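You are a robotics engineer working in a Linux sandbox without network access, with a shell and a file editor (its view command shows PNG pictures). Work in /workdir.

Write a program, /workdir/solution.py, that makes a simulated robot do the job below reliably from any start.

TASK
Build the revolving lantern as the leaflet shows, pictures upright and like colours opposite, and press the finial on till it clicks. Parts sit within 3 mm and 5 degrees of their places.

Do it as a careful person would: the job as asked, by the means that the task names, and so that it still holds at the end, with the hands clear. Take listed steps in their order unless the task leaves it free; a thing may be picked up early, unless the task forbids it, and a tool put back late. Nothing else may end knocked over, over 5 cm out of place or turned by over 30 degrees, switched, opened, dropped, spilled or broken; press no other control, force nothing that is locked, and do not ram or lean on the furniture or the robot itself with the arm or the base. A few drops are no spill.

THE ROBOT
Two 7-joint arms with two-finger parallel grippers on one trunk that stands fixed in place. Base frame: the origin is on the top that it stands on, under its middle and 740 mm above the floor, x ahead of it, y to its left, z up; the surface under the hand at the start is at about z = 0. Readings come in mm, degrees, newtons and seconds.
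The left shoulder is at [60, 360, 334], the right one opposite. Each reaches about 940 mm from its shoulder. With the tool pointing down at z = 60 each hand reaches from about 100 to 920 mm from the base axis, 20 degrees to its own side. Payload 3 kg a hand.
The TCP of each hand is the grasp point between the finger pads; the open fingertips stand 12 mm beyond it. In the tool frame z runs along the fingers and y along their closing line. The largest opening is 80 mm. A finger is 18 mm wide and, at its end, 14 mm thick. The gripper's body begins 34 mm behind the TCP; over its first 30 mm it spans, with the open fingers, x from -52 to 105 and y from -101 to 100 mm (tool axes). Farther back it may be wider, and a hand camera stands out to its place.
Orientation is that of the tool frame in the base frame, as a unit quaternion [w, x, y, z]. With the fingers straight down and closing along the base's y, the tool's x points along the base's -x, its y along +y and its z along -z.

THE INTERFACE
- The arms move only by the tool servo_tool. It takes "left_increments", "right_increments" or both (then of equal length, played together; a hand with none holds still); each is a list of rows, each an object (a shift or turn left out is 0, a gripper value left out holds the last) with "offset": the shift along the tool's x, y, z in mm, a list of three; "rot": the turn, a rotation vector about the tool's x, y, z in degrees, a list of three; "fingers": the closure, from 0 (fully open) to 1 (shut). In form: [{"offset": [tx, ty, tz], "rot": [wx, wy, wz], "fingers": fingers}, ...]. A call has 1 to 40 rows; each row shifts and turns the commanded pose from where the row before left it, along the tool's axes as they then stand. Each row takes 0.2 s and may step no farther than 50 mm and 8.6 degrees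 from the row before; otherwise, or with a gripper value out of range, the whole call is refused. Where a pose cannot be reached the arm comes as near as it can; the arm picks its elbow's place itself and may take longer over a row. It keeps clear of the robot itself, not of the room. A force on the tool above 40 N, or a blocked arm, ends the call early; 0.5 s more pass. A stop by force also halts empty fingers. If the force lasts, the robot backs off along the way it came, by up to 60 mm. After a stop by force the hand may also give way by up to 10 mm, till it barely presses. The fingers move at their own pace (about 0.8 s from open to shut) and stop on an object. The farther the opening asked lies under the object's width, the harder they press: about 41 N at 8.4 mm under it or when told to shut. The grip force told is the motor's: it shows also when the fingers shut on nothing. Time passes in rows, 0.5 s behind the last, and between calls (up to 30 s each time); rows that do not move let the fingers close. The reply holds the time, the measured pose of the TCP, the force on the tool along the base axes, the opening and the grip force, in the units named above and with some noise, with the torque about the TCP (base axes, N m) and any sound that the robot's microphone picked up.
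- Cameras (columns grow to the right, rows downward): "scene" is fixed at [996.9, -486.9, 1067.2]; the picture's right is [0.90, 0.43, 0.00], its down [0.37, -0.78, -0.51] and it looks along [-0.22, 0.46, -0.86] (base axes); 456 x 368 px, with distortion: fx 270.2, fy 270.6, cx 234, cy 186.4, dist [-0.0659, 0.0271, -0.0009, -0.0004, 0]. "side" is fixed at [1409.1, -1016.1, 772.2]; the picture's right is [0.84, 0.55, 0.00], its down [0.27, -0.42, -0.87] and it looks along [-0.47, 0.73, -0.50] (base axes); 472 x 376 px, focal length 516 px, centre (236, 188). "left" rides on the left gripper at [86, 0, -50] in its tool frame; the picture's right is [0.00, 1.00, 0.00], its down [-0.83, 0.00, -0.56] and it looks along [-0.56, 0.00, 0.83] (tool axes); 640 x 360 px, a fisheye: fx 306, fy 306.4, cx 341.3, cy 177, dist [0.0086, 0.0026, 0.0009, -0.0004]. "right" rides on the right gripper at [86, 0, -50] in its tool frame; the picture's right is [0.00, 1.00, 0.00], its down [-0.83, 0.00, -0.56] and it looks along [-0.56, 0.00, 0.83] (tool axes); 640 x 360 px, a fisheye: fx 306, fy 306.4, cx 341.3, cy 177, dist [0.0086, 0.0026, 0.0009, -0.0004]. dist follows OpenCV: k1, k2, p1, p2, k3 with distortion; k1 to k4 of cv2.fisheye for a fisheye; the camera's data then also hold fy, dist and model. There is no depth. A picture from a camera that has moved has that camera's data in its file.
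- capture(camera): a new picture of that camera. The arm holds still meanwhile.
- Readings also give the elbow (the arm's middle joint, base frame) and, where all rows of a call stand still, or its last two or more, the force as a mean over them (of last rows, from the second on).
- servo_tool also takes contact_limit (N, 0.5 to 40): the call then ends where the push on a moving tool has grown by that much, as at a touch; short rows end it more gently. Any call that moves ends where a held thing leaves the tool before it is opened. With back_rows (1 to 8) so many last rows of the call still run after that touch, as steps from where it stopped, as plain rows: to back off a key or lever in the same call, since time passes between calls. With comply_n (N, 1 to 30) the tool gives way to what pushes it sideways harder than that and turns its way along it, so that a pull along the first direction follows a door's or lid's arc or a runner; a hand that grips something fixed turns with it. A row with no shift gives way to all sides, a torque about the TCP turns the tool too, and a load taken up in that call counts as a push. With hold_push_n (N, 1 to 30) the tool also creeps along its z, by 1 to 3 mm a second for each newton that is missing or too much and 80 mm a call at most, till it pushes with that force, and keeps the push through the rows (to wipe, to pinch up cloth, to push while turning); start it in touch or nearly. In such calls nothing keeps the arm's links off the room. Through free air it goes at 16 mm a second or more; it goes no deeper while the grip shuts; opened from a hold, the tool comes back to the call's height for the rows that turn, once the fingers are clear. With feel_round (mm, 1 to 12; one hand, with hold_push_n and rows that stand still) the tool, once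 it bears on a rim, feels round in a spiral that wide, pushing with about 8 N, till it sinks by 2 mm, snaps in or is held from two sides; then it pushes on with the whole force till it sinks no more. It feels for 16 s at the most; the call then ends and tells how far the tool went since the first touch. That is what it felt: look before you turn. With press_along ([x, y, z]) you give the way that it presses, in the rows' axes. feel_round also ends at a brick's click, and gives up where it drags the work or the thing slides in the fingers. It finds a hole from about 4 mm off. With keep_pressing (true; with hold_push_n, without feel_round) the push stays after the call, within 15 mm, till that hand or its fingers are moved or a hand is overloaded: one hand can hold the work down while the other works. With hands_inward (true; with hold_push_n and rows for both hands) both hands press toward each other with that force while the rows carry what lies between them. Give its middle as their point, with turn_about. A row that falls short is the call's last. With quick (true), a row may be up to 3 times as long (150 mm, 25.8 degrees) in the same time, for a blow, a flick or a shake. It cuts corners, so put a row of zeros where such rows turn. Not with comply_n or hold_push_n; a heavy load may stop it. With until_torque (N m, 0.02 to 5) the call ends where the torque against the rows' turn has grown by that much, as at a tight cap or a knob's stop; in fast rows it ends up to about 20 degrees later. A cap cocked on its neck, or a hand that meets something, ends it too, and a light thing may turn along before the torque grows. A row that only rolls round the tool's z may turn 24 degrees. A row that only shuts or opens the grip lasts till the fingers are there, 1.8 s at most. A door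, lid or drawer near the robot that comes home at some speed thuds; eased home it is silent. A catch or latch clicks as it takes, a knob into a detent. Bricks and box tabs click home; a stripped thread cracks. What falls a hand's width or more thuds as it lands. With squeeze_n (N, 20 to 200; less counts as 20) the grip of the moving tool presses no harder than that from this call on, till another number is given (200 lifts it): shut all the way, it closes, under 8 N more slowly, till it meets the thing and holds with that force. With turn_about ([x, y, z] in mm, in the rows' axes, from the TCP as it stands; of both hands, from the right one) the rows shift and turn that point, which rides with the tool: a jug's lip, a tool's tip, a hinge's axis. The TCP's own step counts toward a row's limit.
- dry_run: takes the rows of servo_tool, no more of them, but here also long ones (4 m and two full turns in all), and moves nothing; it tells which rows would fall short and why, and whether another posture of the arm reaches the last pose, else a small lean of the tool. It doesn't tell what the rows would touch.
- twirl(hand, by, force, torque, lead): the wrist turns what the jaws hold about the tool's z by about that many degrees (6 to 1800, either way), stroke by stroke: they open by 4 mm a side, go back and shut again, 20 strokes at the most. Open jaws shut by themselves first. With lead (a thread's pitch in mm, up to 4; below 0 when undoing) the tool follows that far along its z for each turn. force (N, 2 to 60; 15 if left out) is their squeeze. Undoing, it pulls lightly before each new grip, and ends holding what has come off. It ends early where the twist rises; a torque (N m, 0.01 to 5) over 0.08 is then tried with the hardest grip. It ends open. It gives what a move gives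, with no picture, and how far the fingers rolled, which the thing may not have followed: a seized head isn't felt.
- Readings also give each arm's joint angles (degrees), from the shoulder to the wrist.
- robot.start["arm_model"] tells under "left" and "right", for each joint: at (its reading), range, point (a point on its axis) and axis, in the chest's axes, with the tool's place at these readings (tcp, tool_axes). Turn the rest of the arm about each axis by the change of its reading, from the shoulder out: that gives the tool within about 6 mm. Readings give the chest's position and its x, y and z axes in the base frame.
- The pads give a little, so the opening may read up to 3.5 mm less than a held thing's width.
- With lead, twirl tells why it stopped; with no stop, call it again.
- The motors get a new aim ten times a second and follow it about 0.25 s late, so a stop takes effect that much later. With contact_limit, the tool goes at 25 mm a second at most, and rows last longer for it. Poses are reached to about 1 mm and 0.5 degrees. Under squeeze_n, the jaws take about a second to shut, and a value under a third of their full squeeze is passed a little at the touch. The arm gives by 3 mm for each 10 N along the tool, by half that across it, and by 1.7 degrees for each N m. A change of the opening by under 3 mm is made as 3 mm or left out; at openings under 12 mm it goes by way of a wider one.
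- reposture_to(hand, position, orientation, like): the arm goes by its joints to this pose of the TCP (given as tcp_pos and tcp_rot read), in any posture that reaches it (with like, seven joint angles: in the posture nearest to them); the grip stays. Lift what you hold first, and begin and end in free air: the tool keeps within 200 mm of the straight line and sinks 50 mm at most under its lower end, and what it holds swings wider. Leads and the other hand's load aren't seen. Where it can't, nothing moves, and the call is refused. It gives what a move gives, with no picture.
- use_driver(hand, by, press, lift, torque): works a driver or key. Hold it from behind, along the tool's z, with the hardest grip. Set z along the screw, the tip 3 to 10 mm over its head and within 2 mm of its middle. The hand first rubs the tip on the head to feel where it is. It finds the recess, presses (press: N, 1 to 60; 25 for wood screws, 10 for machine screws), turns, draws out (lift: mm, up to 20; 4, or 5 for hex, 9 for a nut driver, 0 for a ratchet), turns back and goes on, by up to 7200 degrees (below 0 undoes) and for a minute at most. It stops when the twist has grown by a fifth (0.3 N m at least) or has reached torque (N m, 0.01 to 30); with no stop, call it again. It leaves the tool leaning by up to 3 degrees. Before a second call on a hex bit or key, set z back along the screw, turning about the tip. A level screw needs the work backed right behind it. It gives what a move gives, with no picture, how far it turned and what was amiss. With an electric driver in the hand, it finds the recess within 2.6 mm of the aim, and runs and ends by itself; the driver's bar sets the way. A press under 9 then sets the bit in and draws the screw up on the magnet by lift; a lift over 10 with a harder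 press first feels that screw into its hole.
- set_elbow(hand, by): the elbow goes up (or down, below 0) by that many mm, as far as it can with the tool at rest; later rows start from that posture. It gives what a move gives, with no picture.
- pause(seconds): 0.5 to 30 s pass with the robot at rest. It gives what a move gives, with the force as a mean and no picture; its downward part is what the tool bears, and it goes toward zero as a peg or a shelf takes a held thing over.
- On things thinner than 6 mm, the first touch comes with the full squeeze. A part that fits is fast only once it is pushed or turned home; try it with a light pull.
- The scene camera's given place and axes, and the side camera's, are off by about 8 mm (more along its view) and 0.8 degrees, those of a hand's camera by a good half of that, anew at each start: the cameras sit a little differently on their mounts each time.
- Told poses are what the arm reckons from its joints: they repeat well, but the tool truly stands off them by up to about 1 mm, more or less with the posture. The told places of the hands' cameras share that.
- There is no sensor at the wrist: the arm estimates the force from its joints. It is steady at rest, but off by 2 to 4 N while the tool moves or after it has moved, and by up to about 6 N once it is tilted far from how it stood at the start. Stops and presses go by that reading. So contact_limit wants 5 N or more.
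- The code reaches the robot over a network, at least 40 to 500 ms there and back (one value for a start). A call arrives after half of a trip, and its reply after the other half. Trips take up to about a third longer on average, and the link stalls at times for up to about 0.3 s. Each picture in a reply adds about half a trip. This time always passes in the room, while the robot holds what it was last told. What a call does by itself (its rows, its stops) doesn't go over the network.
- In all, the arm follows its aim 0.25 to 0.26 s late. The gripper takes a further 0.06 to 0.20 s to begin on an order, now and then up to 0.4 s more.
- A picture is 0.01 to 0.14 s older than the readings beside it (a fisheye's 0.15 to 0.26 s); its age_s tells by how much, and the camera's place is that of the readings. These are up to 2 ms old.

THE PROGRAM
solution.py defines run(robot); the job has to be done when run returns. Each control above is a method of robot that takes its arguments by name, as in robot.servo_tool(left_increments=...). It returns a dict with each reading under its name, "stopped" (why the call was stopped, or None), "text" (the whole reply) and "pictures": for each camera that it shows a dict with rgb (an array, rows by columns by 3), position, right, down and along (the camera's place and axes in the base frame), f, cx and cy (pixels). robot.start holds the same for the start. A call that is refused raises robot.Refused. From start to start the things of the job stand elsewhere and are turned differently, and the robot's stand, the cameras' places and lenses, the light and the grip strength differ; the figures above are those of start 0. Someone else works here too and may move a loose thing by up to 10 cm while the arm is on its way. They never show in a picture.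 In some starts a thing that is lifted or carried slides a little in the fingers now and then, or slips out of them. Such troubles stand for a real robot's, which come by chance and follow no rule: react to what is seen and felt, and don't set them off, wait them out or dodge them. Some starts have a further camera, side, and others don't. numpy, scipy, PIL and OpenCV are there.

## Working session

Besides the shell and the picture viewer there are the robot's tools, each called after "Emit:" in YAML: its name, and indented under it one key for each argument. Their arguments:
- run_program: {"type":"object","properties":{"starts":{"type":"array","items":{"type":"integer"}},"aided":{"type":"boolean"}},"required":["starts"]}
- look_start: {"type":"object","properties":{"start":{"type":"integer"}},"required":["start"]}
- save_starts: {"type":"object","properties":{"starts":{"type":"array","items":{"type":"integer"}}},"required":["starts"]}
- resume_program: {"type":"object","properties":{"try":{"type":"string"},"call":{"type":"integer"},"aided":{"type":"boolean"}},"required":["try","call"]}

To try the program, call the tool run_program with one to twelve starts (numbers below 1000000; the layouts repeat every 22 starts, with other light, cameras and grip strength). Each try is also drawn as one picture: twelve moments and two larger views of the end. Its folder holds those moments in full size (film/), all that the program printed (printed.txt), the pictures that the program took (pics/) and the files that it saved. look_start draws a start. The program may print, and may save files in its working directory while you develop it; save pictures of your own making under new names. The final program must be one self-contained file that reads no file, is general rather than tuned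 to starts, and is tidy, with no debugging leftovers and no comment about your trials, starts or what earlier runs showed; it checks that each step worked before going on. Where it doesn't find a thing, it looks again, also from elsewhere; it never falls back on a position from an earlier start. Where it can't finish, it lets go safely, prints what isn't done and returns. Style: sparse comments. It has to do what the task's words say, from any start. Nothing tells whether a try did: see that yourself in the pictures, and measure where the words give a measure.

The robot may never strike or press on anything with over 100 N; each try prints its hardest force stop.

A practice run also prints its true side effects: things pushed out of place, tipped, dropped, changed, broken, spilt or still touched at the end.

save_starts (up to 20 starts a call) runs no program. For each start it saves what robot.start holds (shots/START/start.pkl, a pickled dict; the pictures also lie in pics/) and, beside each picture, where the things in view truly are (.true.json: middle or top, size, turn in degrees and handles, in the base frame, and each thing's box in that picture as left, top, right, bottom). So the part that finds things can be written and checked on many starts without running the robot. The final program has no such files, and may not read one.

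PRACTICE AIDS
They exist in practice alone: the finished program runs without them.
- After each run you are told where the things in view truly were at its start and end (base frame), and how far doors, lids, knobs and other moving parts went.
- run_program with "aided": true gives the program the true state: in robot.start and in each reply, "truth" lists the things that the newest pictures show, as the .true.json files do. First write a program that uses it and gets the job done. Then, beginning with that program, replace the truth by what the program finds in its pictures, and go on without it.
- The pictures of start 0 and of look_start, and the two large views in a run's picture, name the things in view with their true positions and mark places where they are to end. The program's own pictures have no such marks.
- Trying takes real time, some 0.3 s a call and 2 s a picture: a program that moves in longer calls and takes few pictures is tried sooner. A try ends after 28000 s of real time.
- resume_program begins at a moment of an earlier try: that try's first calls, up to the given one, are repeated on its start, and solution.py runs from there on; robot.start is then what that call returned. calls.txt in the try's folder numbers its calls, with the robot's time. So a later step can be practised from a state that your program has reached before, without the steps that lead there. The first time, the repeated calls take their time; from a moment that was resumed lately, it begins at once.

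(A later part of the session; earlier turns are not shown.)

```bash
cd /workdir; cat src/g_scene.py src/h_plan.py
```

```text
# ---------------------------------------------------------------- the scene

LYING_FINIAL = pose(pitch=109) @ pose(*-middle_of('finial'))
FINIAL_REST = pose(z=10.4) @ LYING_FINIAL
ON_TABLE, ANYHOW = [6, 6, 0, 0, 0, 6], [4, 4, 4, 6, 6, 6]
# How far a part that rests somewhere may be off its assumed pose (shifts, then turns).
PLAY = {'frame': [6, 6, 3, 5, 5, 6], 'light': [6, 6, 0, 0, 0, 0], 'drum': [6, 6, 0, 0, 0, 0],
        'finial': [6, 6, 0, 0, 15, 20], 'post': [.3, .3, 0, 1, 1, 1], 'spindle': [.3, .3, 0, 1, 1, 0],
        'panel': [1.5, .8, 0, 2, 0, .7], 'leaflet': [10, 20, 0, 0, 0, 2]}
# Where a measurement from close by starts: what holds parts may have turned, and panels lean in their slots.
STARTS = {'panel': [pose(y=y, roll=lean) for y, lean in grid((0, -4, 4), (0, -2.5, 2.5, -5, 5))],
          'finial': [pose(x, y, 0, *turn) @ LYING_FINIAL for x, y in [(0, 0), *circle(5, 4)]
                     for turn in [(0, -109), *grid(range(0, 360, 45), (0, -17))]],
          **dict.fromkeys(('panel stand', 'post stand', 'base'),
                          [pose(y=y, yaw=turn) for y, turn in ((0, 0), (0, -6), (0, 6), (-4, 0), (4, 0))])}
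LOOSE = ('base', 'frame', 'roof', 'post stand', 'panel stand', 'drum', 'light', 'finial')
SEATS = {'post stand': {'spindle': pose(-80, 0, 6), **{f'post#{i}': pose(x, 0, 7) for i, x in enumerate(POST_SLOTS)}},
         'panel stand': {f'panel#{i}': pose(0, y, 8) for i, y in enumerate(PANEL_SLOTS)}}
TABLE = box(1500, 1500, -50, 0)
FOUND, FALLEN = .25, .15
END_OVER_END = pose(z=132, roll=180)


class Scene:
    """The poses of all known things by name, what each stands in or is built on, and which are at a slant."""

    def __init__(self):
        self.poses, self.carriers, self.fallen = {}, {}, set()

    def copy(self):
        scene = Scene()
        scene.poses, scene.carriers = dict(self.poses), dict(self.carriers)
        return scene

    def riders(self, name):
        return [rider for rider, carrier in self.carriers.items() if carrier == name]

    def solids(self, but=()):
        return [s for name, T in self.poses.items() if name not in but for s in solids_of(name, T)]

    def move(self, name, T):
        if name not in self.poses:
            for rider, seat in SEATS.get(name, {}).items():
                self.poses[rider], self.carriers[rider] = seat, name
        change = T @ inv(self.poses.get(name, np.eye(4)))
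        self.poses.update({rider: change @ self.poses[rider] for rider in self.riders(name)})
        self.poses[name] = T

    def straighten(self):
        """Parts lean loosely in their stands; for planning they count as upright."""
        for stand, seats in SEATS.items():
            self.poses.update({name: self.poses[stand] @ seats[name] for name in self.riders(stand)})

    def measure(self, name, views, start=None, reaches=(8, 4, 2)):
        kind, T = kind_of(name), self.poses[name] if start is None else start
        pivot, play = footing(kind, T) if kind == 'finial' else T, PLAY.get(kind, ON_TABLE)
        if name in self.fallen:
            # One picture hardly tells height from distance.
            pivot, play = footing(kind, T), ANYHOW if len(views) > 1 else [4, 4, .7, 1.5, 1.5, 6]
        views = [v for v in views if np.linalg.norm(v.project(T[:3, 3]) - v.centre) < 400]
        if not views:
            return T, 0.
        return fit(views, LOOKS[kind], T, play, self.solids([name]), pivot, reaches)

    def pinpoint(self, name, views, start):
        offsets = STARTS.get(kind_of(name), [np.eye(4)])
        start = footing(name, start) if name == 'finial' else start
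        return max((self.measure(name, views, start @ offset) for offset in offsets), key=lambda f: f[1])

    def find_leaflets(self, views):
        found = [self.measure('leaflet', views, T @ pose(yaw=facing), (12, 6, 3))
                 for _, T in Maps(views, [], (440, 720)).find('leaflet', 8) for facing in (0, 180)]
        kept = []
        for T, share in sorted(found, key=lambda f: -f[1]):
            if share > .42 and all(abs(T[1, 3] - other[1, 3]) > 420 for other in kept):
                kept.append(T)
        self.poses.update({f'leaflet#{i}': T for i, T in enumerate(kept)})
        return len(kept)

    def find(self, kind, views, maps):
        """Puts a loose part where it fits best, apart from the other things; tells how well it does."""
        best, others = (0., None), self.solids([kind] + self.riders(kind))
        for score, T in maps.find(kind, 6 if kind == 'finial' else 2):
            if score < .4 or clearances(others, np.r_[T[:2, 3], 9, 9][None])[0] < -3:
                continue
            starts = {'frame': [T @ pose(z=12), T], 'finial': [T @ FINIAL_REST, T @ pose(8, yaw=180) @ FINIAL_REST]}
            for start in starts.get(kind, [T]):
                trial = self.copy()
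                trial.move(kind, start)
                found, share = trial.measure(kind, views)
                best = max(best, (share * score, found), key=lambda b: b[0])
        if best[0] > FOUND:
            self.move(kind, best[1])
        return best[0]

    def find_fallen(self, name, views, maps):
        """Puts a part where it fits best at any slant and height; tells whether it was found."""
        kind, others, best = kind_of(name), self.solids([name]), (FALLEN, None)
        for score, T in maps.find_fallen(kind):
            T, share = fit(views, LOOKS[kind], T, ANYHOW, others, footing(kind, T))
            if score * share > best[0] and clearances(others + [TABLE], cover(solids_of(kind, T))).min() > -6:
                best = score * share, T
        if best[1] is None:
            return False
        T = best[1]
        if kind == 'post' and T[2, 2] < 0:
            T = T @ END_OVER_END
        # It is turned about its axis, as far as it looks the same, till its y is level and its x points down.
        turn = np.degrees(np.arctan2(-T[2, 1], -T[2, 0]))
        if kind in ('light', 'spindle', 'finial') or kind == 'post' and T[2, 2] < .9:
            T = T @ pose(yaw=turn)
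        self.note(name, T, slanted=kind != 'finial')
        return True

    def note(self, name, T, carrier=None, slanted=False):
        self.move(name, T)
        self.carriers.pop(name, None)
        self.fallen.discard(name)
        if carrier:
            self.carriers[name] = carrier
        if slanted:
            self.fallen.add(name)

    def yellowness(self, panel, views):
        points, solids = apply(self.poses[panel], grid(range(-36, 37, 6), (-2, 2), range(30, 101, 5))), self.solids()
        rgb = np.vstack([v.colours(points)[v.sees(points, solids, 1)] for v in views])
        return np.median(np.log((rgb[:, 1] + .02) / (rgb[:, 2] + .02)))


# ---------------------------------------------------------------- planning

SWIVELS = np.arange(-60, 61, 15.)
FINGER_BALLS = 12


def cover(solids, radius=8.):
    """Balls that fill the given solids."""
    balls = []
    for s in solids:
        r = min(radius, max(s.half.min(), 4))
        inner = np.maximum(s.half - r, 0)
        points = grid(*(np.linspace(-h, h, int(np.ceil(h / 9)) + 1) for h in inner))
        if s.form != 'box':
            points[:, :2] *= np.minimum(1, inner[0] / (np.hypot(*points[:, :2].T) + 1e-9))[:, None]
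        balls.append(np.c_[apply(s.pose, points), np.full(len(points), r)])
    return np.vstack(balls)


def rate(arm, poses, ways, gap, solids, now):
    """How well the arm goes straight from each tool pose along each of the ways, and the joints at the first way's end.

    The score is 0 where the arm falls short or touches a solid."""
    scores, starts = np.zeros(len(poses)), np.zeros((len(poses), 7))
    ways = np.array([np.broadcast_to(way, (len(poses), 3)) for way in ways])
    steps = (np.linalg.norm(ways, axis=2).max(1) // 25).astype(int) + 1
    level_jaws = np.abs(poses[:, 2, 1]) < .2
    index, room = np.flatnonzero(level_jaws & arm.may_reach(poses)), np.full(len(poses), 30.)
    for way, t in [(ways[0], 0)] + [(way, (i + 1) / n) for way, n in zip(ways, steps) for i in range(n)]:
        gaps = clearances(solids, placed_balls(moved(poses[index], t * way[index]), arm.hand_balls(gap)), 15)
        body = np.where(gaps[:, :FINGER_BALLS].min(1) > .5, gaps[:, FINGER_BALLS:].min(1), 0)
        room[index] = np.minimum(room[index], 2 * body)
        index = index[room[index] > 0]
    if not len(index):
        return scores, starts
    index, swivel = np.repeat(index, len(SWIVELS)), np.tile(SWIVELS, len(index))
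    room, joints = room[index], arm.solve(poses[index], swivel)[None]
    for leg in range(len(ways) + 1):
        if leg:
            goals = moved(poses[index], ways[leg - 1, index])
            joints = np.concatenate([joints, arm.follow(joints[0], goals, steps[leg - 1])[None]])
        keep = ~np.isnan(joints[leg, :, 0])
        if keep.any():
            room[keep] = np.minimum(room[keep], clearances(solids, arm.balls(joints[leg, keep]), 30).min(1))
        keep &= room > 0
        if not keep.any():
            return scores, starts
        index, swivel, room, joints = index[keep], swivel[keep], room[keep], joints[:, keep]
    bend = -np.degrees(joints[:, :, 3].max(0))
    ease = np.exp(-np.abs(swivel) / 250 - np.abs(joints[1] - now).max(1) / 25) * (.4 + .6 * ramp(bend, 35, 60))
    score = (1 - np.exp(-(room / 8)**1.6)) * ease
    order = np.argsort(score)
    scores[index[order]], starts[index[order]] = score[order], joints[1, order]
    return scores, starts


def waypoints(arm, start, goal, count=900):
    """Joint poses above and around the way from start to goal, the nearer ones first."""
    random, spread = np.random.default_rng(0), np.linspace(0, 1, count)[:, None]
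    vias = start + random.choice([0, .25, .5, .75, 1], (count, 1), p=[.27, .14, .18, .14, .27]) * (goal - start)
    vias = np.clip(vias + random.normal(0, [.3, .3, .3, .4, .7, .7, .7], (count, 7)) * spread, arm.low, arm.high)
    aside = random.normal([-.3, 0, 0], [.4, .4, 0], (count, 3)) * random.choice([0, 1, 1], (count, 1))
    rise = random.uniform(20, np.minimum(60 + 900 * spread, 300))
    vias = arm.follow(vias, moved(arm.frames(vias)[:, 7], rise * (UP + aside)), 4)
    return vias[~np.isnan(vias[:, 0])]


def route(arm, start, goal, tool_balls, solids, margin):
    """Joint poses that lead from start to goal in straight legs, clear of the solids; None if none do."""
    ends = np.array([start, goal])
    end_tcp = arm.frames(ends)[:, 7, :3, 3]
    end_room = clearances(solids, arm.balls(ends, tool_balls), 40).min(1)

    def free(q):
        # The margin is less near the two ends, where things may be close.
        away = np.linalg.norm(arm.frames(q)[:, 7, None, :3, 3] - end_tcp, axis=2)
        near = np.minimum(away / 8 + np.maximum(end_room, 0), away / 2 + end_room) - 2
        return clearances(solids, arm.balls(q, tool_balls), margin + 1).min(1) > np.minimum(margin, near.min(1))

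    def clear(a, b):
        q = np.linspace(a, b, int(np.abs(a - b).max() / .03) + 6)
        return free(q[2::5]).all() and free(q).all()

    def shortened(way):
        if len(way) < 3:
            return way
        k = next(k for k in range(len(way) - 1, 0, -1) if k == 1 or clear(way[0], way[k]))
        return way[:1] + shortened(way[k:])

    if clear(start, goal):
        return [start, goal]
    # Two trees of ways grow from the ends till they share a pose.
    vias, trees = waypoints(arm, start, goal), ([[start]], [[goal]])
    for via in vias[free(vias)][:250]:
        for tree in trees:
            nearest = sorted(tree[1:], key=lambda way: np.linalg.norm(way[-1] - via) + len(way) / 4)[:2]
            for way in tree[:1] + nearest:
                if clear(way[-1], via):
                    tree.append(way + [via])
                    break
        if all(tree[-1][-1] is via for tree in trees):
            return shortened(trees[0][-1] + trees[1][-1][-2::-1])
    return None
```

```bash
cd /workdir; cat src/j_build.py
```

```text
# ---------------------------------------------------------------- how each part is handled

def grips(tips, tilts, along=(0,), aside=(0,)):
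    """Grips from above that bring the fingertips down to the given height."""
    return np.array([tool_pose((x, y, tips + 12 * np.cos(np.radians(t)) + 9 * abs(np.sin(np.radians(t)))), 0, t)
                     for t, x, y in grid(tilts, along, aside)])


def turns(count):
    return np.array([pose(yaw=a) for a in np.arange(count) * 360 / count])


def lying_grip(yaw, tilt):
    """A grip on the lying finial from any side."""
    middle = pose(6.6 * abs(np.sin(np.radians(yaw))), yaw=yaw)
    back = (1.5 + 9 * abs(np.sin(np.radians(tilt))) - 9.5) / np.cos(np.radians(tilt)) + 12
    return inv(FINIAL_REST) @ middle @ tool_pose((0, 0, 9.5), 0, tilt) @ pose(z=-back)


# turns: how often a grip repeats around the part; width: between the pads; opening: on the way to it;
# entry: length of the way into its seat; support: what it is built on; seats: its places there.
Handling = namedtuple('Handling', 'grips turns width opening entry support seats')
ROUND = 24
HANDLING = {
    'light': Handling(grips(6.5, range(-50, 51, 10)), ROUND, 40, 56, 4, 'base', [pose(z=18)]),
    'spindle': Handling(grips(58, range(-30, 31, 5)), ROUND, 6, 26, 12, 'light', [pose(z=6)]),
    'drum': Handling(grips(57, range(-40, 41, 10)), ROUND, 14, 34, 54, 'light', [pose(z=33)]),
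    'post': Handling(grips(98, range(-50, 51, 5)), 4, 16, 30, 11, 'base', [pose(x, y, 7) for x, y in CORNERS]),
    'panel': Handling(grips(88, range(-30, 31, 5), (-25, 0, 25)), 2, 4, 15, 121, 'base', turns(4) @ pose(0, 53, 18)),
    'frame': Handling(grips(1.5, range(-30, 31, 10), aside=(-53.15, 53.15)), 4, 33.5, 52, 11, 'base', [pose(z=128)]),
    'roof': Handling(grips(37, range(-50, 51, 10)), 4, 26, 46, 8, 'frame', [pose(z=4)]),
    'finial': Handling(np.array([tool_pose((0, 0, 13), 0, s * t) @ pose(z=-6) for t in range(65, 86, 5)
                                 for s in (-1, 1)]), ROUND, 21, 42, 8, 'roof', [pose(z=53)]),
}
LYING_SIDES = np.vstack([grid(grid((0, 180), range(-30, 31, 15)).sum(1), range(-40, 41, 10)),
                         grid((90, 270), range(-30, 31, 10))])
LYING_GRIPS = np.array([lying_grip(*side) for side in LYING_SIDES])
HOVER = 60.
MEETING = np.array([500., 0., 480.])
# Where to try next if a part stands on the rim of its seat.
PECKS = np.vstack([[(0, 0), (0, 0)], circle(1.3, 4)[[0, 2, 1, 3]], circle(2.3, 8)[[1, 5, 3, 7, 0, 4, 2, 6]]])

# Tool poses whose camera looks at the origin from all sides, and the boxes by which a hand hides things.
LOOKOUTS = np.array([pose(yaw=side) @ tool_pose(apply(pose(pitch=rise), (-far, 0, 0)), pan, 90 - rise, 180) @ inv(CAMERA)
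                     for side, rise, far, pan in grid(range(0, 360, 15), (20, 30, 40, 50), (270, 340, 420), (-30, 0, 30))])
PALM = [box(30, 101, -115, -34), box(35, 22, -95, -42, 75)]

Grasp = namedtuple('Grasp', 'hand name grip start')


def level(T):
    return pose(*T[:3, 3], yaw_of(T))


def swung(tool, point):
    """The tool turned about the wrist till it is at a point close by."""
    shift = point - tool[:3, 3]
    return moved(tool, shift) @ twist(np.r_[0, 0, 0, np.degrees(np.cross(UP, shift @ tool[:3, :3])) / TOOL_LENGTH])


def facing(seat, T, count):
    """The seat turned about its axis as near to T as the part's symmetry allows."""
    yaw = yaw_of(inv(seat) @ T)
    return seat @ pose(yaw=yaw if count == ROUND else np.round(yaw * count / 360) * 360 / count)


def refit(views, shape, T, others, pivot, tight, wide, rises=(0,)):
    """A pose near T or, if that fits clearly better, one farther off, higher or lower; and its share."""
    near = fit(views, shape, T, tight, others, pivot, (5, 3, 2))
    reaches = (14, 7, 4, 2) if len(rises) == 1 else (7, 4, 2)
    far = max((fit(views, shape, moved(T, rise * UP), wide, others, pivot, reaches) for rise in rises), key=lambda f: f[1])
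    return far if far[1] > near[1] + .11 * (tight != wide) else near


# ---------------------------------------------------------------- picking and placing

class Hands(Body):
    def call(self, control, **arguments):
        stopped = super().call(control, **arguments)
        for hand, load in self.loads.items():
            if load and self.gap(hand) < .55 * HANDLING[kind_of(load.name)].width:
                self.scene.poses[load.name], self.loads[hand] = self.held(hand), None
                raise Missing(load.name, 'slipped out of the fingers')
        return stopped

    def locate(self, hand, name):
        """Measures a part from close by, with the stand that it is in."""
        scene, view = self.scene, self.look(hand)
        whole, before = scene.carriers.get(name, name), scene.poses[name]
        T, share = scene.pinpoint(whole, [view], scene.poses[whole])
        if share < .35:
            raise Missing(whole)
        scene.move(whole, T)
        if np.linalg.norm((scene.poses[name] - before)[:3, 3]) > 9:
            raise Failed(f'the {kind_of(name)} has been shifted')
        if whole != name:
            start = T @ SEATS[whole][name] if whole in SEATS else scene.poses[name]
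            T, share = scene.pinpoint(name, [view], start)
            if share < .35 and kind_of(name) == 'panel':
                raise Missing(name)
            # Wood hardly shows against the wood of its stand.
            scene.move(name, T if share > .3 else start)

    def grasp(self, grasp):
        hand, name, grip, start = grasp
        h = HANDLING[kind_of(name)]
        self.fingers(hand, h.opening)
        self.approach(hand, start)
        self.locate(hand, name)
        T = self.scene.poses[name]
        goal, leaning = T @ grip, self.scene.carriers.get(name) == 'panel stand'
        if leaning:
            slot = self.scene.poses['panel stand'] @ SEATS['panel stand'][name]
            T = slot @ pose((inv(slot) @ T)[0, 3])
            goal = swung(T @ grip, goal[:3, 3])
        self.glide(hand, moved(goal, 28 * UP), 60)
        self.glide(hand, goal, 25, contact_limit=8)
        if np.linalg.norm((self.tool(hand) - goal)[:3, 3]) > 2.5:
            if leaning:
                # A finger that has landed on a neighbour tips it aside.
                self.fingers(hand, h.opening + 14)
            raise Missing(name, 'could not be reached')
        if leaning:
            self.glide(hand, T @ grip, 20)
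            self.scene.poses[name] = T
        self.fingers(hand, 0)
        if not .55 * h.width < self.gap(hand) < h.width + (12 if name == 'finial' else 3):
            raise Missing(name, 'was missed')

    def pick(self, grasp):
        hand, name = grasp.hand, grasp.name
        self.grasp(grasp)
        T, carrier = self.scene.poses.pop(name), self.scene.carriers.pop(name, None)
        in_hand = inv(self.tool(hand)) @ T
        in_hand[1, 3] = inv(grasp.grip)[1, 3]
        origin = level(inv(self.scene.poses[carrier]) @ T) if carrier else T
        self.loads[hand] = Load(name, in_hand, grasp.start, carrier, origin)
        self.nudge(hand, 25 * UP, 30)
        among_posts = np.linalg.norm((T - self.scene.poses['base'])[:2, 3]) < 80
        self.nudge(hand, max(HOVER - 25, HANDLING[kind_of(name)].entry * among_posts) * UP, 80)

    def release(self, hand, T, carrier=None):
        """Lets go of the part, which then is at T, and rises."""
        name, self.loads[hand] = self.loads[hand].name, None
        self.scene.poses[name] = T
        if carrier:
            self.scene.carriers[name] = carrier
        self.fingers(hand, HANDLING[kind_of(name)].opening)
        self.nudge(hand, 45 * UP, 60)

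    def ease_off(self, hand):
        """The spindle may spring out of the light as the jaws open, so the palm holds it down and leaves it slowly."""
        self.nudge(hand, -2.5 * UP, 50, gap=14)
        self.call('pause', seconds=1)
        self.nudge(hand, 7 * UP, 2)

    def set_down(self, hand, T):
        """Lowers the part from over T till it rests on the table."""
        goal = T @ inv(self.loads[hand].in_hand)
        self.glide(hand, moved(goal, 12 * UP), 50)
        self.glide(hand, moved(goal, -5 * UP), 12, contact_limit=5)
        self.release(hand, T)

    def post_witness(self, hand, seat):
        """Brings the other hand's camera to where it shows the held part and its seat from the side, if it can."""
        other, tool, kind = OTHER[hand], self.tool(hand), kind_of(self.loads[hand].name)
        now = self.joints(hand)[None]
        seated = self.arms[hand].follow(now, moved(tool, (seat - self.held(hand))[:3, 3])[None], 6)
        busy = self.bulk(hand, np.vstack([now, seated[~np.isnan(seated[:, 0])]]), 25)
        middle = tool[:3, 3] * [1, 1, .5]
        tools = moved(LOOKOUTS, middle)
        tools = tools[(tools[:, 0, 3] > 450) & ((tools[:, 1, 3] - middle[1]) * self.arms[other].side < 0)]
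        scores, starts = rate(self.arms[other], tools, [0 * UP], self.gap(other), self.obstacles() + busy, self.joints(other))
        screens = self.scene.solids() + placed(tool, PALM + finger_boxes(self.gap(hand)))
        targets = [cover(solids_of(kind, self.held(hand)))[:, :3], apply(pose(*seat[:2, 3], 20), np.c_[circle(70), [0] * 12])]
        for k in np.flatnonzero(scores):
            eye = (tools[k] @ CAMERA)[:3, 3]
            shown = [np.mean(cast(screens, eye, unit(p - eye)).min(0) > np.linalg.norm(p - eye, axis=1)) for p in targets]
            scores[k] *= np.prod(shown) * (.2 + abs(unit(middle - eye) @ tool[:3, 1])) * 300 / np.linalg.norm(middle - eye)
        for k in np.argsort(-scores)[:min(3, (scores > .05).sum())]:
            log('NOTE witness', round(scores[k], 2), (tools[k] @ CAMERA)[:3, 3] - middle)  #DEV
            try:
                self.travel(other, starts[k])
                return [other]
            except NoWay:
                continue
        return []

    def watch(self, hands, support, but=(), first=False):
        """Pictures from the hands that agree on where the lantern or a stand is; this is measured anew."""
        scene, views = self.scene, [self.look(hand, past_load=False, settle=hand == hands[0]) for hand in hands]
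        whole = scene.carriers.get(support, support)
        firm = [whole] + [n for n in scene.riders(whole) if kind_of(n) in ('post', 'frame') and n not in but]
        firm = ['roof'] if support == 'roof' else firm
        scene.move(whole, moved(scene.poses[whole], -first * scene.poses[whole][2, 3] * UP))
        start, wide = scene.poses[firm[0]], [6, 6, 1.5, .2, .2, 6]
        shape = [s for n in firm for s in placed(inv(start) @ scene.poses[n], LOOKS[kind_of(n)])]
        others, load = scene.solids(firm), self.loads[hands[0]]
        others += solids_of(load.name, self.held(hands[0])) if load else []
        for view in views[1:]:
            view.fingers, view.slack = view.fingers + views[0].fingers + placed(views[0].tool, PALM), .6
        found, share = refit(views, shape, start, others, start, wide if first else [.5, .5, .4, .1, .1, .3], wide)
        if first and share < .3:
            raise Missing(whole)
        scene.move(whole, level(found) @ inv(start) @ scene.poses[whole])
        for view in views[1:]:
            view.slack = 0.
            seen, share = fit([view], shape, found, [1.5, 1.5, 1.5, .15, .15, .15], others, reaches=(5, 3, 2))
            if share > .3:
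                view.pose = found @ inv(seen) @ view.pose
        return views

    def measure_load(self, hand, views):
        """The held part may have slid in the fingers."""
        load = self.loads[hand]
        T, _ = refit(views, LOOKS[kind_of(load.name)], self.held(hand), self.scene.solids(), self.tool(hand),
                     [.7, .4, .7, .15, .7, .15], [2.5, .4, 2.5, .15, 4, .15], range(-24, 13, 4))
        if np.abs(T - self.held(hand))[:3, 3].max() > 3: log('NOTE slid', (T - self.held(hand))[:3, 3].round(1))  #DEV
        self.loads[hand] = load._replace(in_hand=inv(self.tool(hand)) @ T)
        return solids_of(load.name, T)

    def sight(self, hands, support, first=False):
        """Measures what the held part goes on and, in the same pictures, the part itself."""
        scene, views = self.scene, self.watch(hands, support, first=first)
        load = self.measure_load(hands[0], views)
        if first and support in ('light', 'frame'):
            scene.poses[support] = fit(views, SHAPES[support], scene.poses[support], [.7, .7, .3, 0, 0, .5],
                                       scene.solids([support]) + load, reaches=(4, 2))[0]

    def insert(self, hand, support, seat):
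        """Brings the held part from over its seat down into it, lets go and checks it."""
        name, whole = self.loads[hand].name, self.scene.carriers.get(support, support)
        h, hands = HANDLING[kind_of(name)], [hand] + self.post_witness(hand, self.scene.poses[support] @ seat)

        def goal(rise, aside=(0, 0)):
            T = facing(level(self.scene.poses[support]) @ seat, self.held(hand), h.turns)
            return moved(T @ inv(self.loads[hand].in_hand), [*aside, rise])

        def short():
            return (self.tool(hand) - goal(0))[2, 3]

        def entered():
            return short() < .85 * h.entry - 1

        self.sight(hands, support, first=True)
        self.glide(hand, goal(h.entry + 9), 40)
        self.sight(hands, support)
        pushes, self.clicked = 0, False
        for attempt, aside in enumerate(PECKS):
            aside = aside * (not entered())
            self.glide(hand, goal(min(short(), h.entry) + 3, aside), 15)
            # It is to bear lightly on its seat: a light part may bounce out if it is dropped the last bit.
            if self.glide(hand, goal(-2, aside), 15, contact_limit=7):
                self.nudge(hand, -1.5 * UP, 10)
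            self.sight(hands, support)
            log('   SHORT', name, short(), (self.tool(hand) - goal(0))[:2, 3])  #DEV
            if entered() and name == 'finial':
                self.press(hand)
                pushes += 2
            elif entered() and 1.8 < short() < 12 and name != 'spindle':
                self.nudge(hand, -(short() + 8) * UP, 10, contact_limit=12)
                self.sight(hands, support)
                pushes += 1
                log('   PUSHED', name, short(), (self.tool(hand) - goal(0))[:2, 3])  #DEV
            strained = attempt < 2 and np.linalg.norm((self.tool(hand) - goal(0))[:2, 3]) > 2
            if self.clicked if name == 'finial' else short() < 2.4 and not strained:
                T = goal(0) @ self.loads[hand].in_hand
                if support == 'light' and name == 'spindle' and inv(self.loads[hand].in_hand)[2, 3] < 51:
                    self.ease_off(hand)
                self.release(hand, T, whole)
                return self.check(hands, name, support)
            if pushes > 3:
                break
        raise Failed(f'the {kind_of(name)} does not go into its place')

    def press(self, hand):
        """Presses the held part down, harder and harder, till it clicks; then takes the load off."""
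        depth = 0
        while not self.clicked and depth < 24:
            if self.nudge(hand, -3 * UP, 10, contact_limit=40):
                return
            depth += 3
            log('NOTE press', self.force(hand)[2], self.clicked)  #DEV
        self.nudge(hand, max(depth - 2, 0) * UP, 20)

    def put_back(self, hand):
        load = self.loads[hand]
        self.approach(hand, load.start)
        if load.carrier:
            self.insert(hand, load.carrier, load.origin)
        else:
            self.set_down(hand, load.origin)

    def check(self, hands, name, support):
        """Looks whether a part that was let go sits in its place; if it does not, it counts as loose again."""
        views = self.watch(hands, support, [name])
        seat = self.scene.poses[name]
        T, share = refit(views, LOOKS[kind_of(name)], seat, self.scene.solids([name]), seat,
                         [1, 1, .5, .5, .5, 1], [4, 4, 1.5, 3, 3, 4], (1, 5, 9, 13))
        off = inv(seat) @ T
        log('   CHECK', round(share, 2), off[:3, 3], lean_of(off))  #DEV
        if share < .25:
            del self.scene.carriers[name]
            raise Missing(name, 'does not show in its place')
        if name != 'finial' and (max(np.hypot(*off[:2, 3]), off[2, 3]) > 3 or lean_of(off) > 5):
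            self.scene.poses[name] = T
            del self.scene.carriers[name]
            raise Failed(f'the {kind_of(name)} does not sit right')

    def seek(self, name, hand):
        """Finds a thing anew: looks from where the hand is, then from the best points of the survey."""
        kind, scene, last = kind_of(name), self.scene, self.scene.poses[name][:3, 3]
        lost = [name] + scene.riders(name)

        def remoteness(lookout):
            eye = apply(inv(self.arms[lookout[0]].frames(lookout[1])[0, 7] @ CAMERA), last)
            return np.linalg.norm(eye)**3 / eye[2]**2

        views = [self.look(hand)]
        for hand, q in sorted([(h, self.posture(h, *v)) for h in HANDS for v in SURVEY], key=remoteness)[:6]:
            self.approach(hand, q)
            views.append(self.look(hand))
            if len(views) < 3:
                continue
            fits = [(*scene.pinpoint(name, views, seat), carrier) for carrier, seat in self.vacancies(name)]
            T, share, carrier = max(fits, key=lambda f: f[1], default=(None, 0, None))
            if share > .45:
                scene.poses[name], scene.carriers[name] = T, carrier
                return
            if kind in PROBES:
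                span = 50 * len(views)
                maps = Maps(views, scene.solids(lost), (max(last[0] - span, 440), min(last[0] + span, 960)),
                            (last[1] - span, last[1] + span))
                if scene.find(kind, views, maps) > FOUND:
                    scene.carriers.pop(name, None)
                    return
        raise Lost(f'the {kind} is nowhere to be seen')

    def vacancies(self, name):
        """The free places for a part in the lantern and in the stands, as (carrier, pose)."""
        kind, scene, places = kind_of(name), self.scene, []
        if kind in HANDLING and scene.carriers.get(HANDLING[kind].support, HANDLING[kind].support) == 'base':
            places += [('base', level(scene.poses[HANDLING[kind].support]) @ seat) for seat in HANDLING[kind].seats]
        places += [(stand, scene.poses[stand] @ seats[name]) for stand, seats in SEATS.items() if name in seats]
        taken = [T for other, T in scene.poses.items() if kind_of(other) == kind and other != name]
        return [(c, T) for c, T in places if all(np.linalg.norm((T - other)[:3, 3]) > 20 for other in taken)]
```

```bash
cd /workdir; cat src/k_builder.py src/l_run.py
```

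```text
# ---------------------------------------------------------------- choosing what to do

Reach = namedtuple('Reach', 'scores grips starts')
Plan = namedtuple('Plan', 'score grasp seat start hope')
GOOD = .1
STAND_PLAY = 41.


def merit(plans):
    return np.prod([plan.score + .01 * plan.hope for plan in plans])


def outlook(kind):
    """Upright grips on the middle are best; a camera that leans over the fingers sees less of what they hold."""
    lean, aside = HANDLING[kind].grips[:, 0, 2:].T
    sight = np.exp(-(lean / np.where(lean > 0, .6, 1.1))**2 - (aside / 50)**2)
    return .3 + .7 * sight / sight.max()


def slides(balls, shift, others, room):
    """Whether balls can be moved by shift while they keep that much room, or as much as they have now."""
    path = balls + np.linspace(0, 1, int(np.linalg.norm(shift) / 8) + 2)[:, None, None] * np.r_[shift, 0]
    gaps = clearances(others, path, 20).min(1)
    return gaps.min() > min(room, gaps[0] - .5)


class Planner(Hands):
    def __init__(self, robot):
        super().__init__(robot)
        self.homes, self.yellow = {}, set()
        self.unlucky = []

    def parts(self, kind):
        return sorted(name for name in self.scene.poses if kind_of(name) == kind)

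    def waiting(self, kind):
        return [name for name in self.parts(kind) if self.scene.carriers.get(name) != 'base']

    def finished(self, shift=0.):
        """The scene as it will be when only the finial is left, with the base shifted by so much."""
        scene = self.scene.copy()
        scene.move('base', moved(scene.poses['base'], shift))
        for kind, h in list(HANDLING.items())[:-1]:
            scene.poses.update(zip(self.parts(kind), level(scene.poses[h.support]) @ np.array(h.seats)))
        return scene

    def reach(self, hand, kind, poses, ways, solids, grips=None):
        """For a part at each pose and each grip: the score, the grip turned as is best, and the joints to start in."""
        h = HANDLING[kind]
        turned = turns(h.turns) @ h.grips[:, None] if grips is None else grips[:, None]
        tools = np.asarray(poses)[:, None, None] @ turned
        shape = tools.shape[:3]
        ways = [np.broadcast_to(np.reshape(way, (-1, 1, 1, 3)), shape + (3,)).reshape(-1, 3) for way in ways]
        scores, starts = rate(self.arms[hand], tools.reshape(-1, 4, 4), ways, h.opening, solids, self.joints(hand))
        for side, q in self.unlucky:
            scores *= 1 - .7 * (side == hand) * np.exp(-dot(starts - q, starts - q) / .3)
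        at = (*np.indices(shape[:2]), scores.reshape(shape).argmax(2))
        return Reach(scores.reshape(shape)[at], turned[at[1:]], starts.reshape(shape + (7,))[at])

    def seatings(self, kind, scene):
        h = HANDLING[kind]
        seats = level(scene.poses[h.support]) @ np.array(h.seats)
        return [self.reach(hand, kind, seats, [(h.entry + 30) * UP], self.obstacles(scene=scene)) for hand in HANDS]

    def plans(self, name, poses, scene, seatings, but=()):
        """The best plan for a part from each of the poses to each of its seats."""
        kind = kind_of(name)
        picks = [self.reach(hand, kind, poses, [HOVER * UP], self.obstacles([name, *but], scene)) for hand in HANDS]
        scores = np.stack([pick.scores[:, None] * place.scores for pick, place in zip(picks, seatings)], 2)
        scores *= outlook(kind)

        def best(i, seat):
            a, k = np.unravel_index(scores[i, seat].argmax(), scores.shape[2:])
            grasp = Grasp(HANDS[a], name, picks[a].grips[i, k], picks[a].starts[i, k])
            # It counts for a little if one end at least is within reach of a hand.
            hope = (max(r.scores[i].max() for r in picks) + .1) * (max(r.scores[seat].max() for r in seatings) + .1)
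            return Plan(scores[i, seat, a, k], grasp, seat, seatings[a].starts[seat, k], hope)

        return [[best(i, seat) for seat in range(scores.shape[1])] for i in range(len(poses))]

    def prospects(self, name, poses, scene):
        plans = self.plans(name, poses, scene, self.seatings(kind_of(name), scene))
        return np.array([row[0].score for row in plans])

    def assign(self, kind, scene, seatings, but=()):
        """Shares the free seats out among the waiting parts of a kind, with like colours opposite."""
        h, names = HANDLING[kind], self.waiting(kind)
        seats = (scene.poses[h.support] @ np.array(h.seats))[:, :3, 3]
        taken = {name: np.linalg.norm(seats - scene.poses[name][:3, 3], axis=1).argmin()
                 for name in self.parts(kind) if name not in names}
        table = [self.plans(name, [scene.poses[name]], scene, seatings, but)[0] for name in names]
        orders = itertools.permutations(set(range(len(seats))) - set(taken.values()))
        if kind == 'panel':
            orders = [order for order in orders if len({(seat + (name in self.yellow)) % 2 for name, seat in
                                                        [*taken.items(), *zip(names, order)]}) == 1]
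        return max(([row[seat] for row, seat in zip(table, order)] for order in orders), key=merit)

    def most_urgent(self, kind, plans):
        """The hardest of the good plans goes first, unless it gets easier once other parts are out of its way."""
        if max(plan.score for plan in plans) < GOOD:
            return max(plans, key=lambda plan: plan.score)
        alone = self.assign(kind, self.scene, self.seatings(kind, self.scene), self.waiting(kind))
        return min([(a.score**3 / plan.score**2, plan) for a, plan in zip(alone, plans) if plan.score >= GOOD],
                   key=lambda option: option[0])[1]

    def shifts(self, whole, kind):
        """What it would do for the parts of a kind to slide a stand or the base this way or that."""
        scene, movers = self.scene, [whole] + self.scene.riders(whole)
        T, seatings = scene.poses[whole], self.seatings(kind, scene)
        empty = [stand for stand in SEATS if not scene.riders(stand)]
        balls = cover([s for name in movers for s in solids_of(name, scene.poses[name])])
        # A panel would slide along its slot.
        steps = grid([0], range(-80, 81, 8), [0]) if whole == 'panel stand' else grid(*[range(-72, 73, 18)] * 2, [0])
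        for shift in steps @ T[:3, :3].T:
            if (np.linalg.norm((T - self.homes[whole])[:2, 3] + shift[:2]) < STAND_PLAY
                    and slides(balls, shift, scene.solids(movers + empty) + self.clutter, 4)):
                trial = scene.copy()
                trial.move(whole, moved(T, shift))
                plans = self.assign(kind, trial, self.seatings(kind, trial) if whole == 'base' else seatings)
                bump = 1 if slides(balls, shift, scene.solids(movers), 4) else .2
                yield merit(plans) * bump * np.exp(-np.linalg.norm(shift) / 100), whole, shift

    def handle(self, names, shift):
        """The best grasp on one of the parts by which to drag what they stand in, with its score."""
        scene, kind, best = self.scene, kind_of(names[0]), (0, None)
        h, whole = HANDLING[kind], scene.carriers[names[0]]
        movers = [whole] + scene.riders(whole)
        middle = np.mean([scene.poses[name][:3, 3] for name in movers], 0)
        for hand, name, counter in itertools.product(HANDS, names, (1, 0) if kind == 'post' else (0,)):
            at, ways = [scene.poses[name]], [HOVER * UP, shift, shift + HOVER * UP]
            # A post is best turned as far as its hole allows, against the way that the whole would swing.
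            swing = np.clip(np.cross(at[0][:3, 3] - middle, unit(shift))[2], -12, 12) * (kind == 'post')
            every = (pose(yaw=-swing * counter) @ turns(h.turns)[:, None] @ h.grips).reshape(-1, 4, 4)
            free = self.reach(hand, kind, at, ways[:1], self.obstacles([name]), every)
            pull = self.reach(hand, kind, at, ways, self.obstacles(movers), every)
            scores = np.minimum(free.scores, pull.scores)[0] * np.tile(outlook(kind), h.turns)
            scores /= 1 + (swing * (1 - counter) / 8)**2
            k = scores.argmax()
            if scores[k] > best[0]:
                best = scores[k], Grasp(hand, name, every[k], pull.starts[0, k])
        return best

    def holds_on_finial(self, poses, scene):
        """For each hand, the ways to take the lying finial from any side; held by its ends it may squirt out."""
        across = .15 + .85 * np.cos(np.radians(LYING_SIDES[:, 0]))**2
        found = [self.reach(hand, 'finial', poses, [HOVER * UP], self.obstacles(['finial'], scene), LYING_GRIPS)
                 for hand in HANDS]
        return [(reach, reach.scores * across) for reach in found]

    def finial_in_reach(self, poses, scene):
        return np.max([scores.max(1) for _, scores in self.holds_on_finial(poses, scene)], 0)

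    def strokes(self, name, worth):
        """Pushes that take a part to a better place: what each is worth, where the post starts, and its way."""
        T, others, found = self.scene.poses[name], self.scene.solids([name]) + self.clutter, []
        balls = cover(solids_of(name, T))
        middle = balls[0, :3] if name == 'finial' else T[:3, 3]
        for heading in range(0, 360, 15):
            along = pose(yaw=heading)[:3, 0]
            back = ((middle - balls[:, :3]) @ along + balls[:, 3]).max() + 13
            start = pose(*(middle - back * along)[:2], 2.5, heading)
            post = cover(solids_of('post', start))
            for length in (20, 35, 55, 80, 110):
                shift, way = length * along, (length + 5) * along
                if not (middle[0] + shift[0] < max(middle[0], 880) and clearances(others, post).min() > 4
                        and slides(balls, shift, others, 8) and slides(post, way, others, 4)):
                    break
                found.append((moved(T, shift), np.exp(-length / 100), start, way))
        if not found:
            raise Failed(f'the {name} is hemmed in')
        ends, shortness, starts, ways = (np.array(x) for x in zip(*found))
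        values = worth(ends)
        return values * (values > GOOD) * shortness, starts, ways

    def sweeps(self, hand, strokes):
        values, starts, ways = strokes
        reach = self.reach(hand, 'post', starts, [HOVER * UP, ways, ways + HOVER * UP], self.obstacles())
        return reach._replace(scores=reach.scores * values[:, None])


# ---------------------------------------------------------------- building

class Builder(Planner):
    def pull(self, grasp, shift):
        hand, whole = grasp.hand, self.scene.carriers[grasp.name]
        self.grasp(grasp)
        before = self.tool(hand)
        self.nudge(hand, shift, 20, contact_limit=10)
        self.scene.move(whole, moved(self.scene.poses[whole], (self.tool(hand) - before)[:3, 3] * [1, 1, 0]))
        self.fingers(hand, HANDLING[kind_of(grasp.name)].opening)
        self.nudge(hand, HOVER * UP, 60)
        self.locate(hand, grasp.name)

    def drag(self, kind, plans):
        """Slides a stand or the base a little, by a part in it, so that more parts of the kind can be built in."""
        options = [option for whole in (kind + ' stand', 'base') for option in self.shifts(whole, kind)]
        for value, whole, shift in sorted(options, key=lambda option: -option[0]):
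            if value < 2 * merit(plans):
                break
            names = [name for name in self.scene.riders(whole) if kind_of(name) == ('post' if whole == 'base' else kind)]
            score, grasp = self.handle(names, shift) if names else (0, None)
            if score > GOOD:
                log('DRAG', whole, grasp.name, grasp.hand, shift.round(), round(value, 3), round(merit(plans), 3), round(score, 2))  #DEV
                if whole == 'base' and self.bring_out_finial(shift):
                    return True
                self.pull(grasp, shift)
                if whole == 'base':
                    # A second grip sets the post square again.
                    self.pull(self.handle([grasp.name], 0 * UP)[1] or grasp, 0 * UP)
                return True
        return False

    def rake(self, name, worth):
        """Pushes a low part that the hands cannot get at, with a post, to a place of more worth."""
        posts = [post for post in self.parts('post') if len(self.waiting('panel')) == 4]
        strokes, options = self.strokes(name, worth), [(0, None, None)]
        for hand in HANDS:
            sweeps = self.sweeps(hand, strokes).scores.max(0)
            for post in posts:
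                pick = self.reach(hand, 'post', [self.scene.poses[post]], [HOVER * UP], self.obstacles([post]))
                scores = sweeps * pick.scores[0] * outlook('post')
                k = scores.argmax()
                options.append((scores[k], k, Grasp(hand, post, pick.grips[0, k], pick.starts[0, k])))
        score, k, grasp = max(options, key=lambda option: option[0])
        log('RAKE', name, score, grasp and grasp[:2], k)  #DEV
        if score < .01:
            return False
        hand = grasp.hand
        self.pick(grasp)
        for _ in range(4):
            sweeps = self.sweeps(hand, strokes)
            i = sweeps.scores[:, k].argmax()
            if not sweeps.scores[i, k]:
                break
            start = strokes[1][i] @ sweeps.grips[i, k]
            log('STROKE', strokes[0][i], sweeps.scores[i, k], strokes[1][i][:3, 3], strokes[2][i])  #DEV
            self.approach(hand, sweeps.starts[i, k])
            self.glide(hand, start, 25, contact_limit=6)
            self.nudge(hand, strokes[2][i], 15, contact_limit=8)
            self.nudge(hand, -3 * unit(strokes[2][i]), 15)
            self.nudge(hand, HOVER * UP, 60)
            self.scene.move(name, moved(self.scene.poses[name], strokes[2][i] - 5 * unit(strokes[2][i])))
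            self.seek(name, hand)
            if worth([self.scene.poses[name]])[0] > GOOD:
                break
            strokes = self.strokes(name, worth)
        self.put_back(hand)
        return True

    def regrip(self, hand):
        """Takes the spindle deeper, down to the palm, while the other hand holds it by its collar."""
        other, load, arm = OTHER[hand], self.loads[hand], self.arms[hand]
        tilt = np.degrees(np.arcsin(load.in_hand[0, 2]))
        self.fingers(other, 36)
        self.travel(hand, self.posture(hand, MEETING, -90, tilt, 0))
        self.travel(other, self.posture(other, MEETING - 140 * UP, 90, 95, 180))
        self.measure_load(hand, [self.look(hand, past_load=False)])
        T = self.held(hand) @ pose(yaw=-yaw_of(self.held(hand)) - 90 * arm.side)
        self.glide(other, T @ tool_pose((0, 0, 17), 0, 95, 180), 25, contact_limit=8)
        self.fingers(other, 0)
        log('NOTE helper', self.gap(other), self.force(other), self.force(hand))  #DEV
        if 11 < self.gap(other) < 17:
            self.fingers(hand, 20)
            self.glide(hand, T @ tool_pose((0, 0, 56), 0), 25, contact_limit=8)
            self.nudge(hand, -18 * T[:3, 2], 5, contact_limit=5)
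            self.fingers(hand, 0)
            log('NOTE deep', (inv(T) @ self.tool(hand))[:3, 3], self.force(other), self.force(hand))  #DEV
            self.loads[hand] = load._replace(in_hand=inv(self.tool(hand)) @ T)
        self.fingers(other, 36)
        self.nudge(other, -80 * UP, 60)
        self.park(other)
        seat, grip = level(self.scene.poses['light']) @ HANDLING['spindle'].seats[0], inv(self.loads[hand].in_hand)
        reach = self.reach(hand, 'spindle', [seat], [42 * UP], self.obstacles(), turns(ROUND) @ grip)
        log('NOTE onward', reach.scores.max().round(2))  #DEV
        if not reach.scores.any():
            raise Failed('the light is out of reach')
        return reach.starts[0, reach.scores.argmax()]

    def carry_finial(self, finished):
        """Lays the finial down where and how it can be taken for the last step."""
        T = self.scene.poses['finial']
        taken = self.scene.solids(['finial']) + self.clutter + solids_of('frame', self.homes['frame'])
        spots = grid(range(550, 851, 30), range(-450, 451, 30), [10], [0])
        spots = spots[clearances(taken, spots) > 48]
        poses = np.array([pose(x, y) @ turn @ FINIAL_REST for x, y, _, _ in spots for turn in turns(ROUND)])
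        values = self.prospects('finial', poses, finished).reshape(len(spots), ROUND)
        values = np.prod([np.roll(values, k, 1) for k in (-1, 0, 1)], 0).ravel()**(1 / 3)
        # Failing that, it goes where the other hand can take it over.
        shared = [self.reach(hand, 'finial', poses, [HOVER * UP], self.obstacles(['finial'], finished),
                             np.array([lying_grip(0, 0), lying_grip(180, 0)])).scores.max(1) for hand in HANDS]
        values = np.maximum(values, .3 * np.min(shared, 0) + .002)
        options = [(0, None, None, None)]
        for hand, (pick, scores) in zip(HANDS, self.holds_on_finial([T], self.scene)):
            ks = np.argsort(-scores[0])[:min(16, (scores > 0).sum())]
            if len(ks):
                put = self.reach(hand, 'finial', poses, [HOVER * UP], self.obstacles(['finial']), LYING_GRIPS[ks])
                total = values[:, None] * put.scores * scores[0, ks]**2
                i, j = np.unravel_index(total.argmax(), total.shape)
                grasp = Grasp(hand, 'finial', LYING_GRIPS[ks[j]], pick.starts[0, ks[j]])
                options.append((total[i, j], grasp, poses[i], put.starts[i, j]))
                log('   carry option', hand, LYING_SIDES[ks[j]], scores[0, ks[j]], put.scores[i, j], values[i], poses[i][:2, 3], yaw_of(poses[i] @ inv(FINIAL_REST)))  #DEV
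        score, grasp, spot, start = max(options, key=lambda option: option[0])
        if not score:
            return False
        self.pick(grasp)
        self.travel(grasp.hand, start)
        self.set_down(grasp.hand, spot)
        self.find_finial(grasp.hand)
        return True

    def find_finial(self, hand):
        """The finial may roll or turn as it is let go."""
        view, (x, y) = self.look(hand), self.scene.poses['finial'][:2, 3]
        maps = Maps([view], self.scene.solids(['finial']), (x - 70, x + 70), (y - 70, y + 70))
        if self.scene.find('finial', [view], maps) <= FOUND:
            raise Missing('finial')

    def bring_out_finial(self, shift=0.):
        """Fetches the finial early if it would be hard to get at once the lantern stands."""
        def now_and_later():
            return [self.finial_in_reach([self.scene.poses['finial']], scene)[0]
                    for scene in (self.scene, self.finished(shift))]

        if max(now_and_later()) < 2.5 * GOOD:
            self.rake('finial', lambda poses: self.finial_in_reach(poses, self.scene) / 2.5)
        now, later = now_and_later()
        log('FINIAL', round(now, 2), round(later, 2))  #DEV
        return later < min(.6, .75 * now) and self.carry_finial(self.finished(shift))

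    def make_room(self, kind, plans):
        if kind in ('post', 'panel'):
            return self.drag(kind, plans)
        if kind == 'finial':
            return self.carry_finial(self.scene)
        return kind in LOOSE and self.rake(kind, lambda poses: self.prospects(kind, poses, self.scene))

    def add(self, kind):
        """Builds in one part of that kind, after making room if need be."""
        for tries_left in (4, 3, 2, 1, 0):
            self.scene.straighten()
            plans = self.assign(kind, self.scene, self.seatings(kind, self.scene))
            log('PLANS', [(p.grasp.name, p.grasp.hand[0], p.seat, round(float(p.score), 2)) for p in plans])  #DEV
            if min(p.score for p in plans) > (GOOD if kind == 'light' else 2.5 * GOOD) or not tries_left or not self.make_room(kind, plans):
                break
        plan = self.most_urgent(kind, plans)
        hand, h = plan.grasp.hand, HANDLING[kind]
        if not plan.score:
            raise Failed(f'the {kind} is out of reach')
        log('JOB', plan.grasp.name, hand, plan.seat, round(plan.score, 2), 'tilt', round(np.degrees(np.arcsin(-inv(plan.grasp.grip)[0, 2]))))  #DEV
        self.pick(plan.grasp)
        self.travel(hand, self.regrip(hand) if kind == 'spindle' else plan.start)
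        self.insert(hand, h.support, h.seats[plan.seat])

    def recover(self, trouble):
        """Frees the hands, and looks for what went missing."""
        low = min(HANDS, key=lambda hand: self.tool(hand)[2, 3])
        if not self.loads[low]:
            self.fingers(low, min(self.gap(low) + 12, 80))
        self.nudge(low, np.clip(260 - self.tool(low)[2, 3], 0, 50) * UP, 40)
        if isinstance(trouble, Missing):
            self.seek(trouble.name, low)
            self.homes[trouble.name] = self.scene.poses[trouble.name]
        for hand in HANDS:
            if self.loads[hand]:
                self.put_back(hand)

    def persist(self, action, *arguments):
        trouble, self.unlucky = None, []
        for _ in range(6):
            try:
                if trouble:
                    self.recover(trouble)
                if action == self.add and not self.waiting(*arguments):
                    return
                return action(*arguments)
            except Lost:
                raise
            except Failed as failure:
                log('TROUBLE', failure)  #DEV
                trouble = failure
                self.unlucky += self.aims.items()
        raise trouble

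    def begin(self):
        views = self.get_bearings()
        self.homes = dict(self.scene.poses)
        self.yellow = set(sorted(self.parts('panel'), key=lambda panel: self.scene.yellowness(panel, views))[2:])

    def build(self):
        for kind in HANDLING:
            if kind != 'finial' and self.waiting(kind):
                self.persist(self.bring_out_finial)
            while self.waiting(kind):
                self.persist(self.add, kind)
                checkpoint(self, f'{kind}{len(self.waiting(kind))}')  #DEV

    def withdraw(self):
        """Sets down what the hands still hold, and takes them out of the way."""
        for hand in HANDS:
            for action in (self.put_back, self.lower, self.park):
                try:
                    if self.loads[hand] or action == self.park:
                        action(hand)
                except Failed as failure:
                    print(failure)

    def lower(self, hand):
        self.nudge(hand, -self.tool(hand)[2, 3] * UP, 25, contact_limit=6)
        self.release(hand, self.held(hand))


def run(robot):
    builder = Builder(robot)
    try:
        builder.begin()
        builder.build()
        print('The lantern is built.')
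    except Failed as failure:
        left = [kind for kind in HANDLING if builder.waiting(kind) or not builder.parts(kind)]
        print(f'Not finished, since {failure}. Not built in: {", ".join(left)}.')
    finally:
        builder.withdraw()
```

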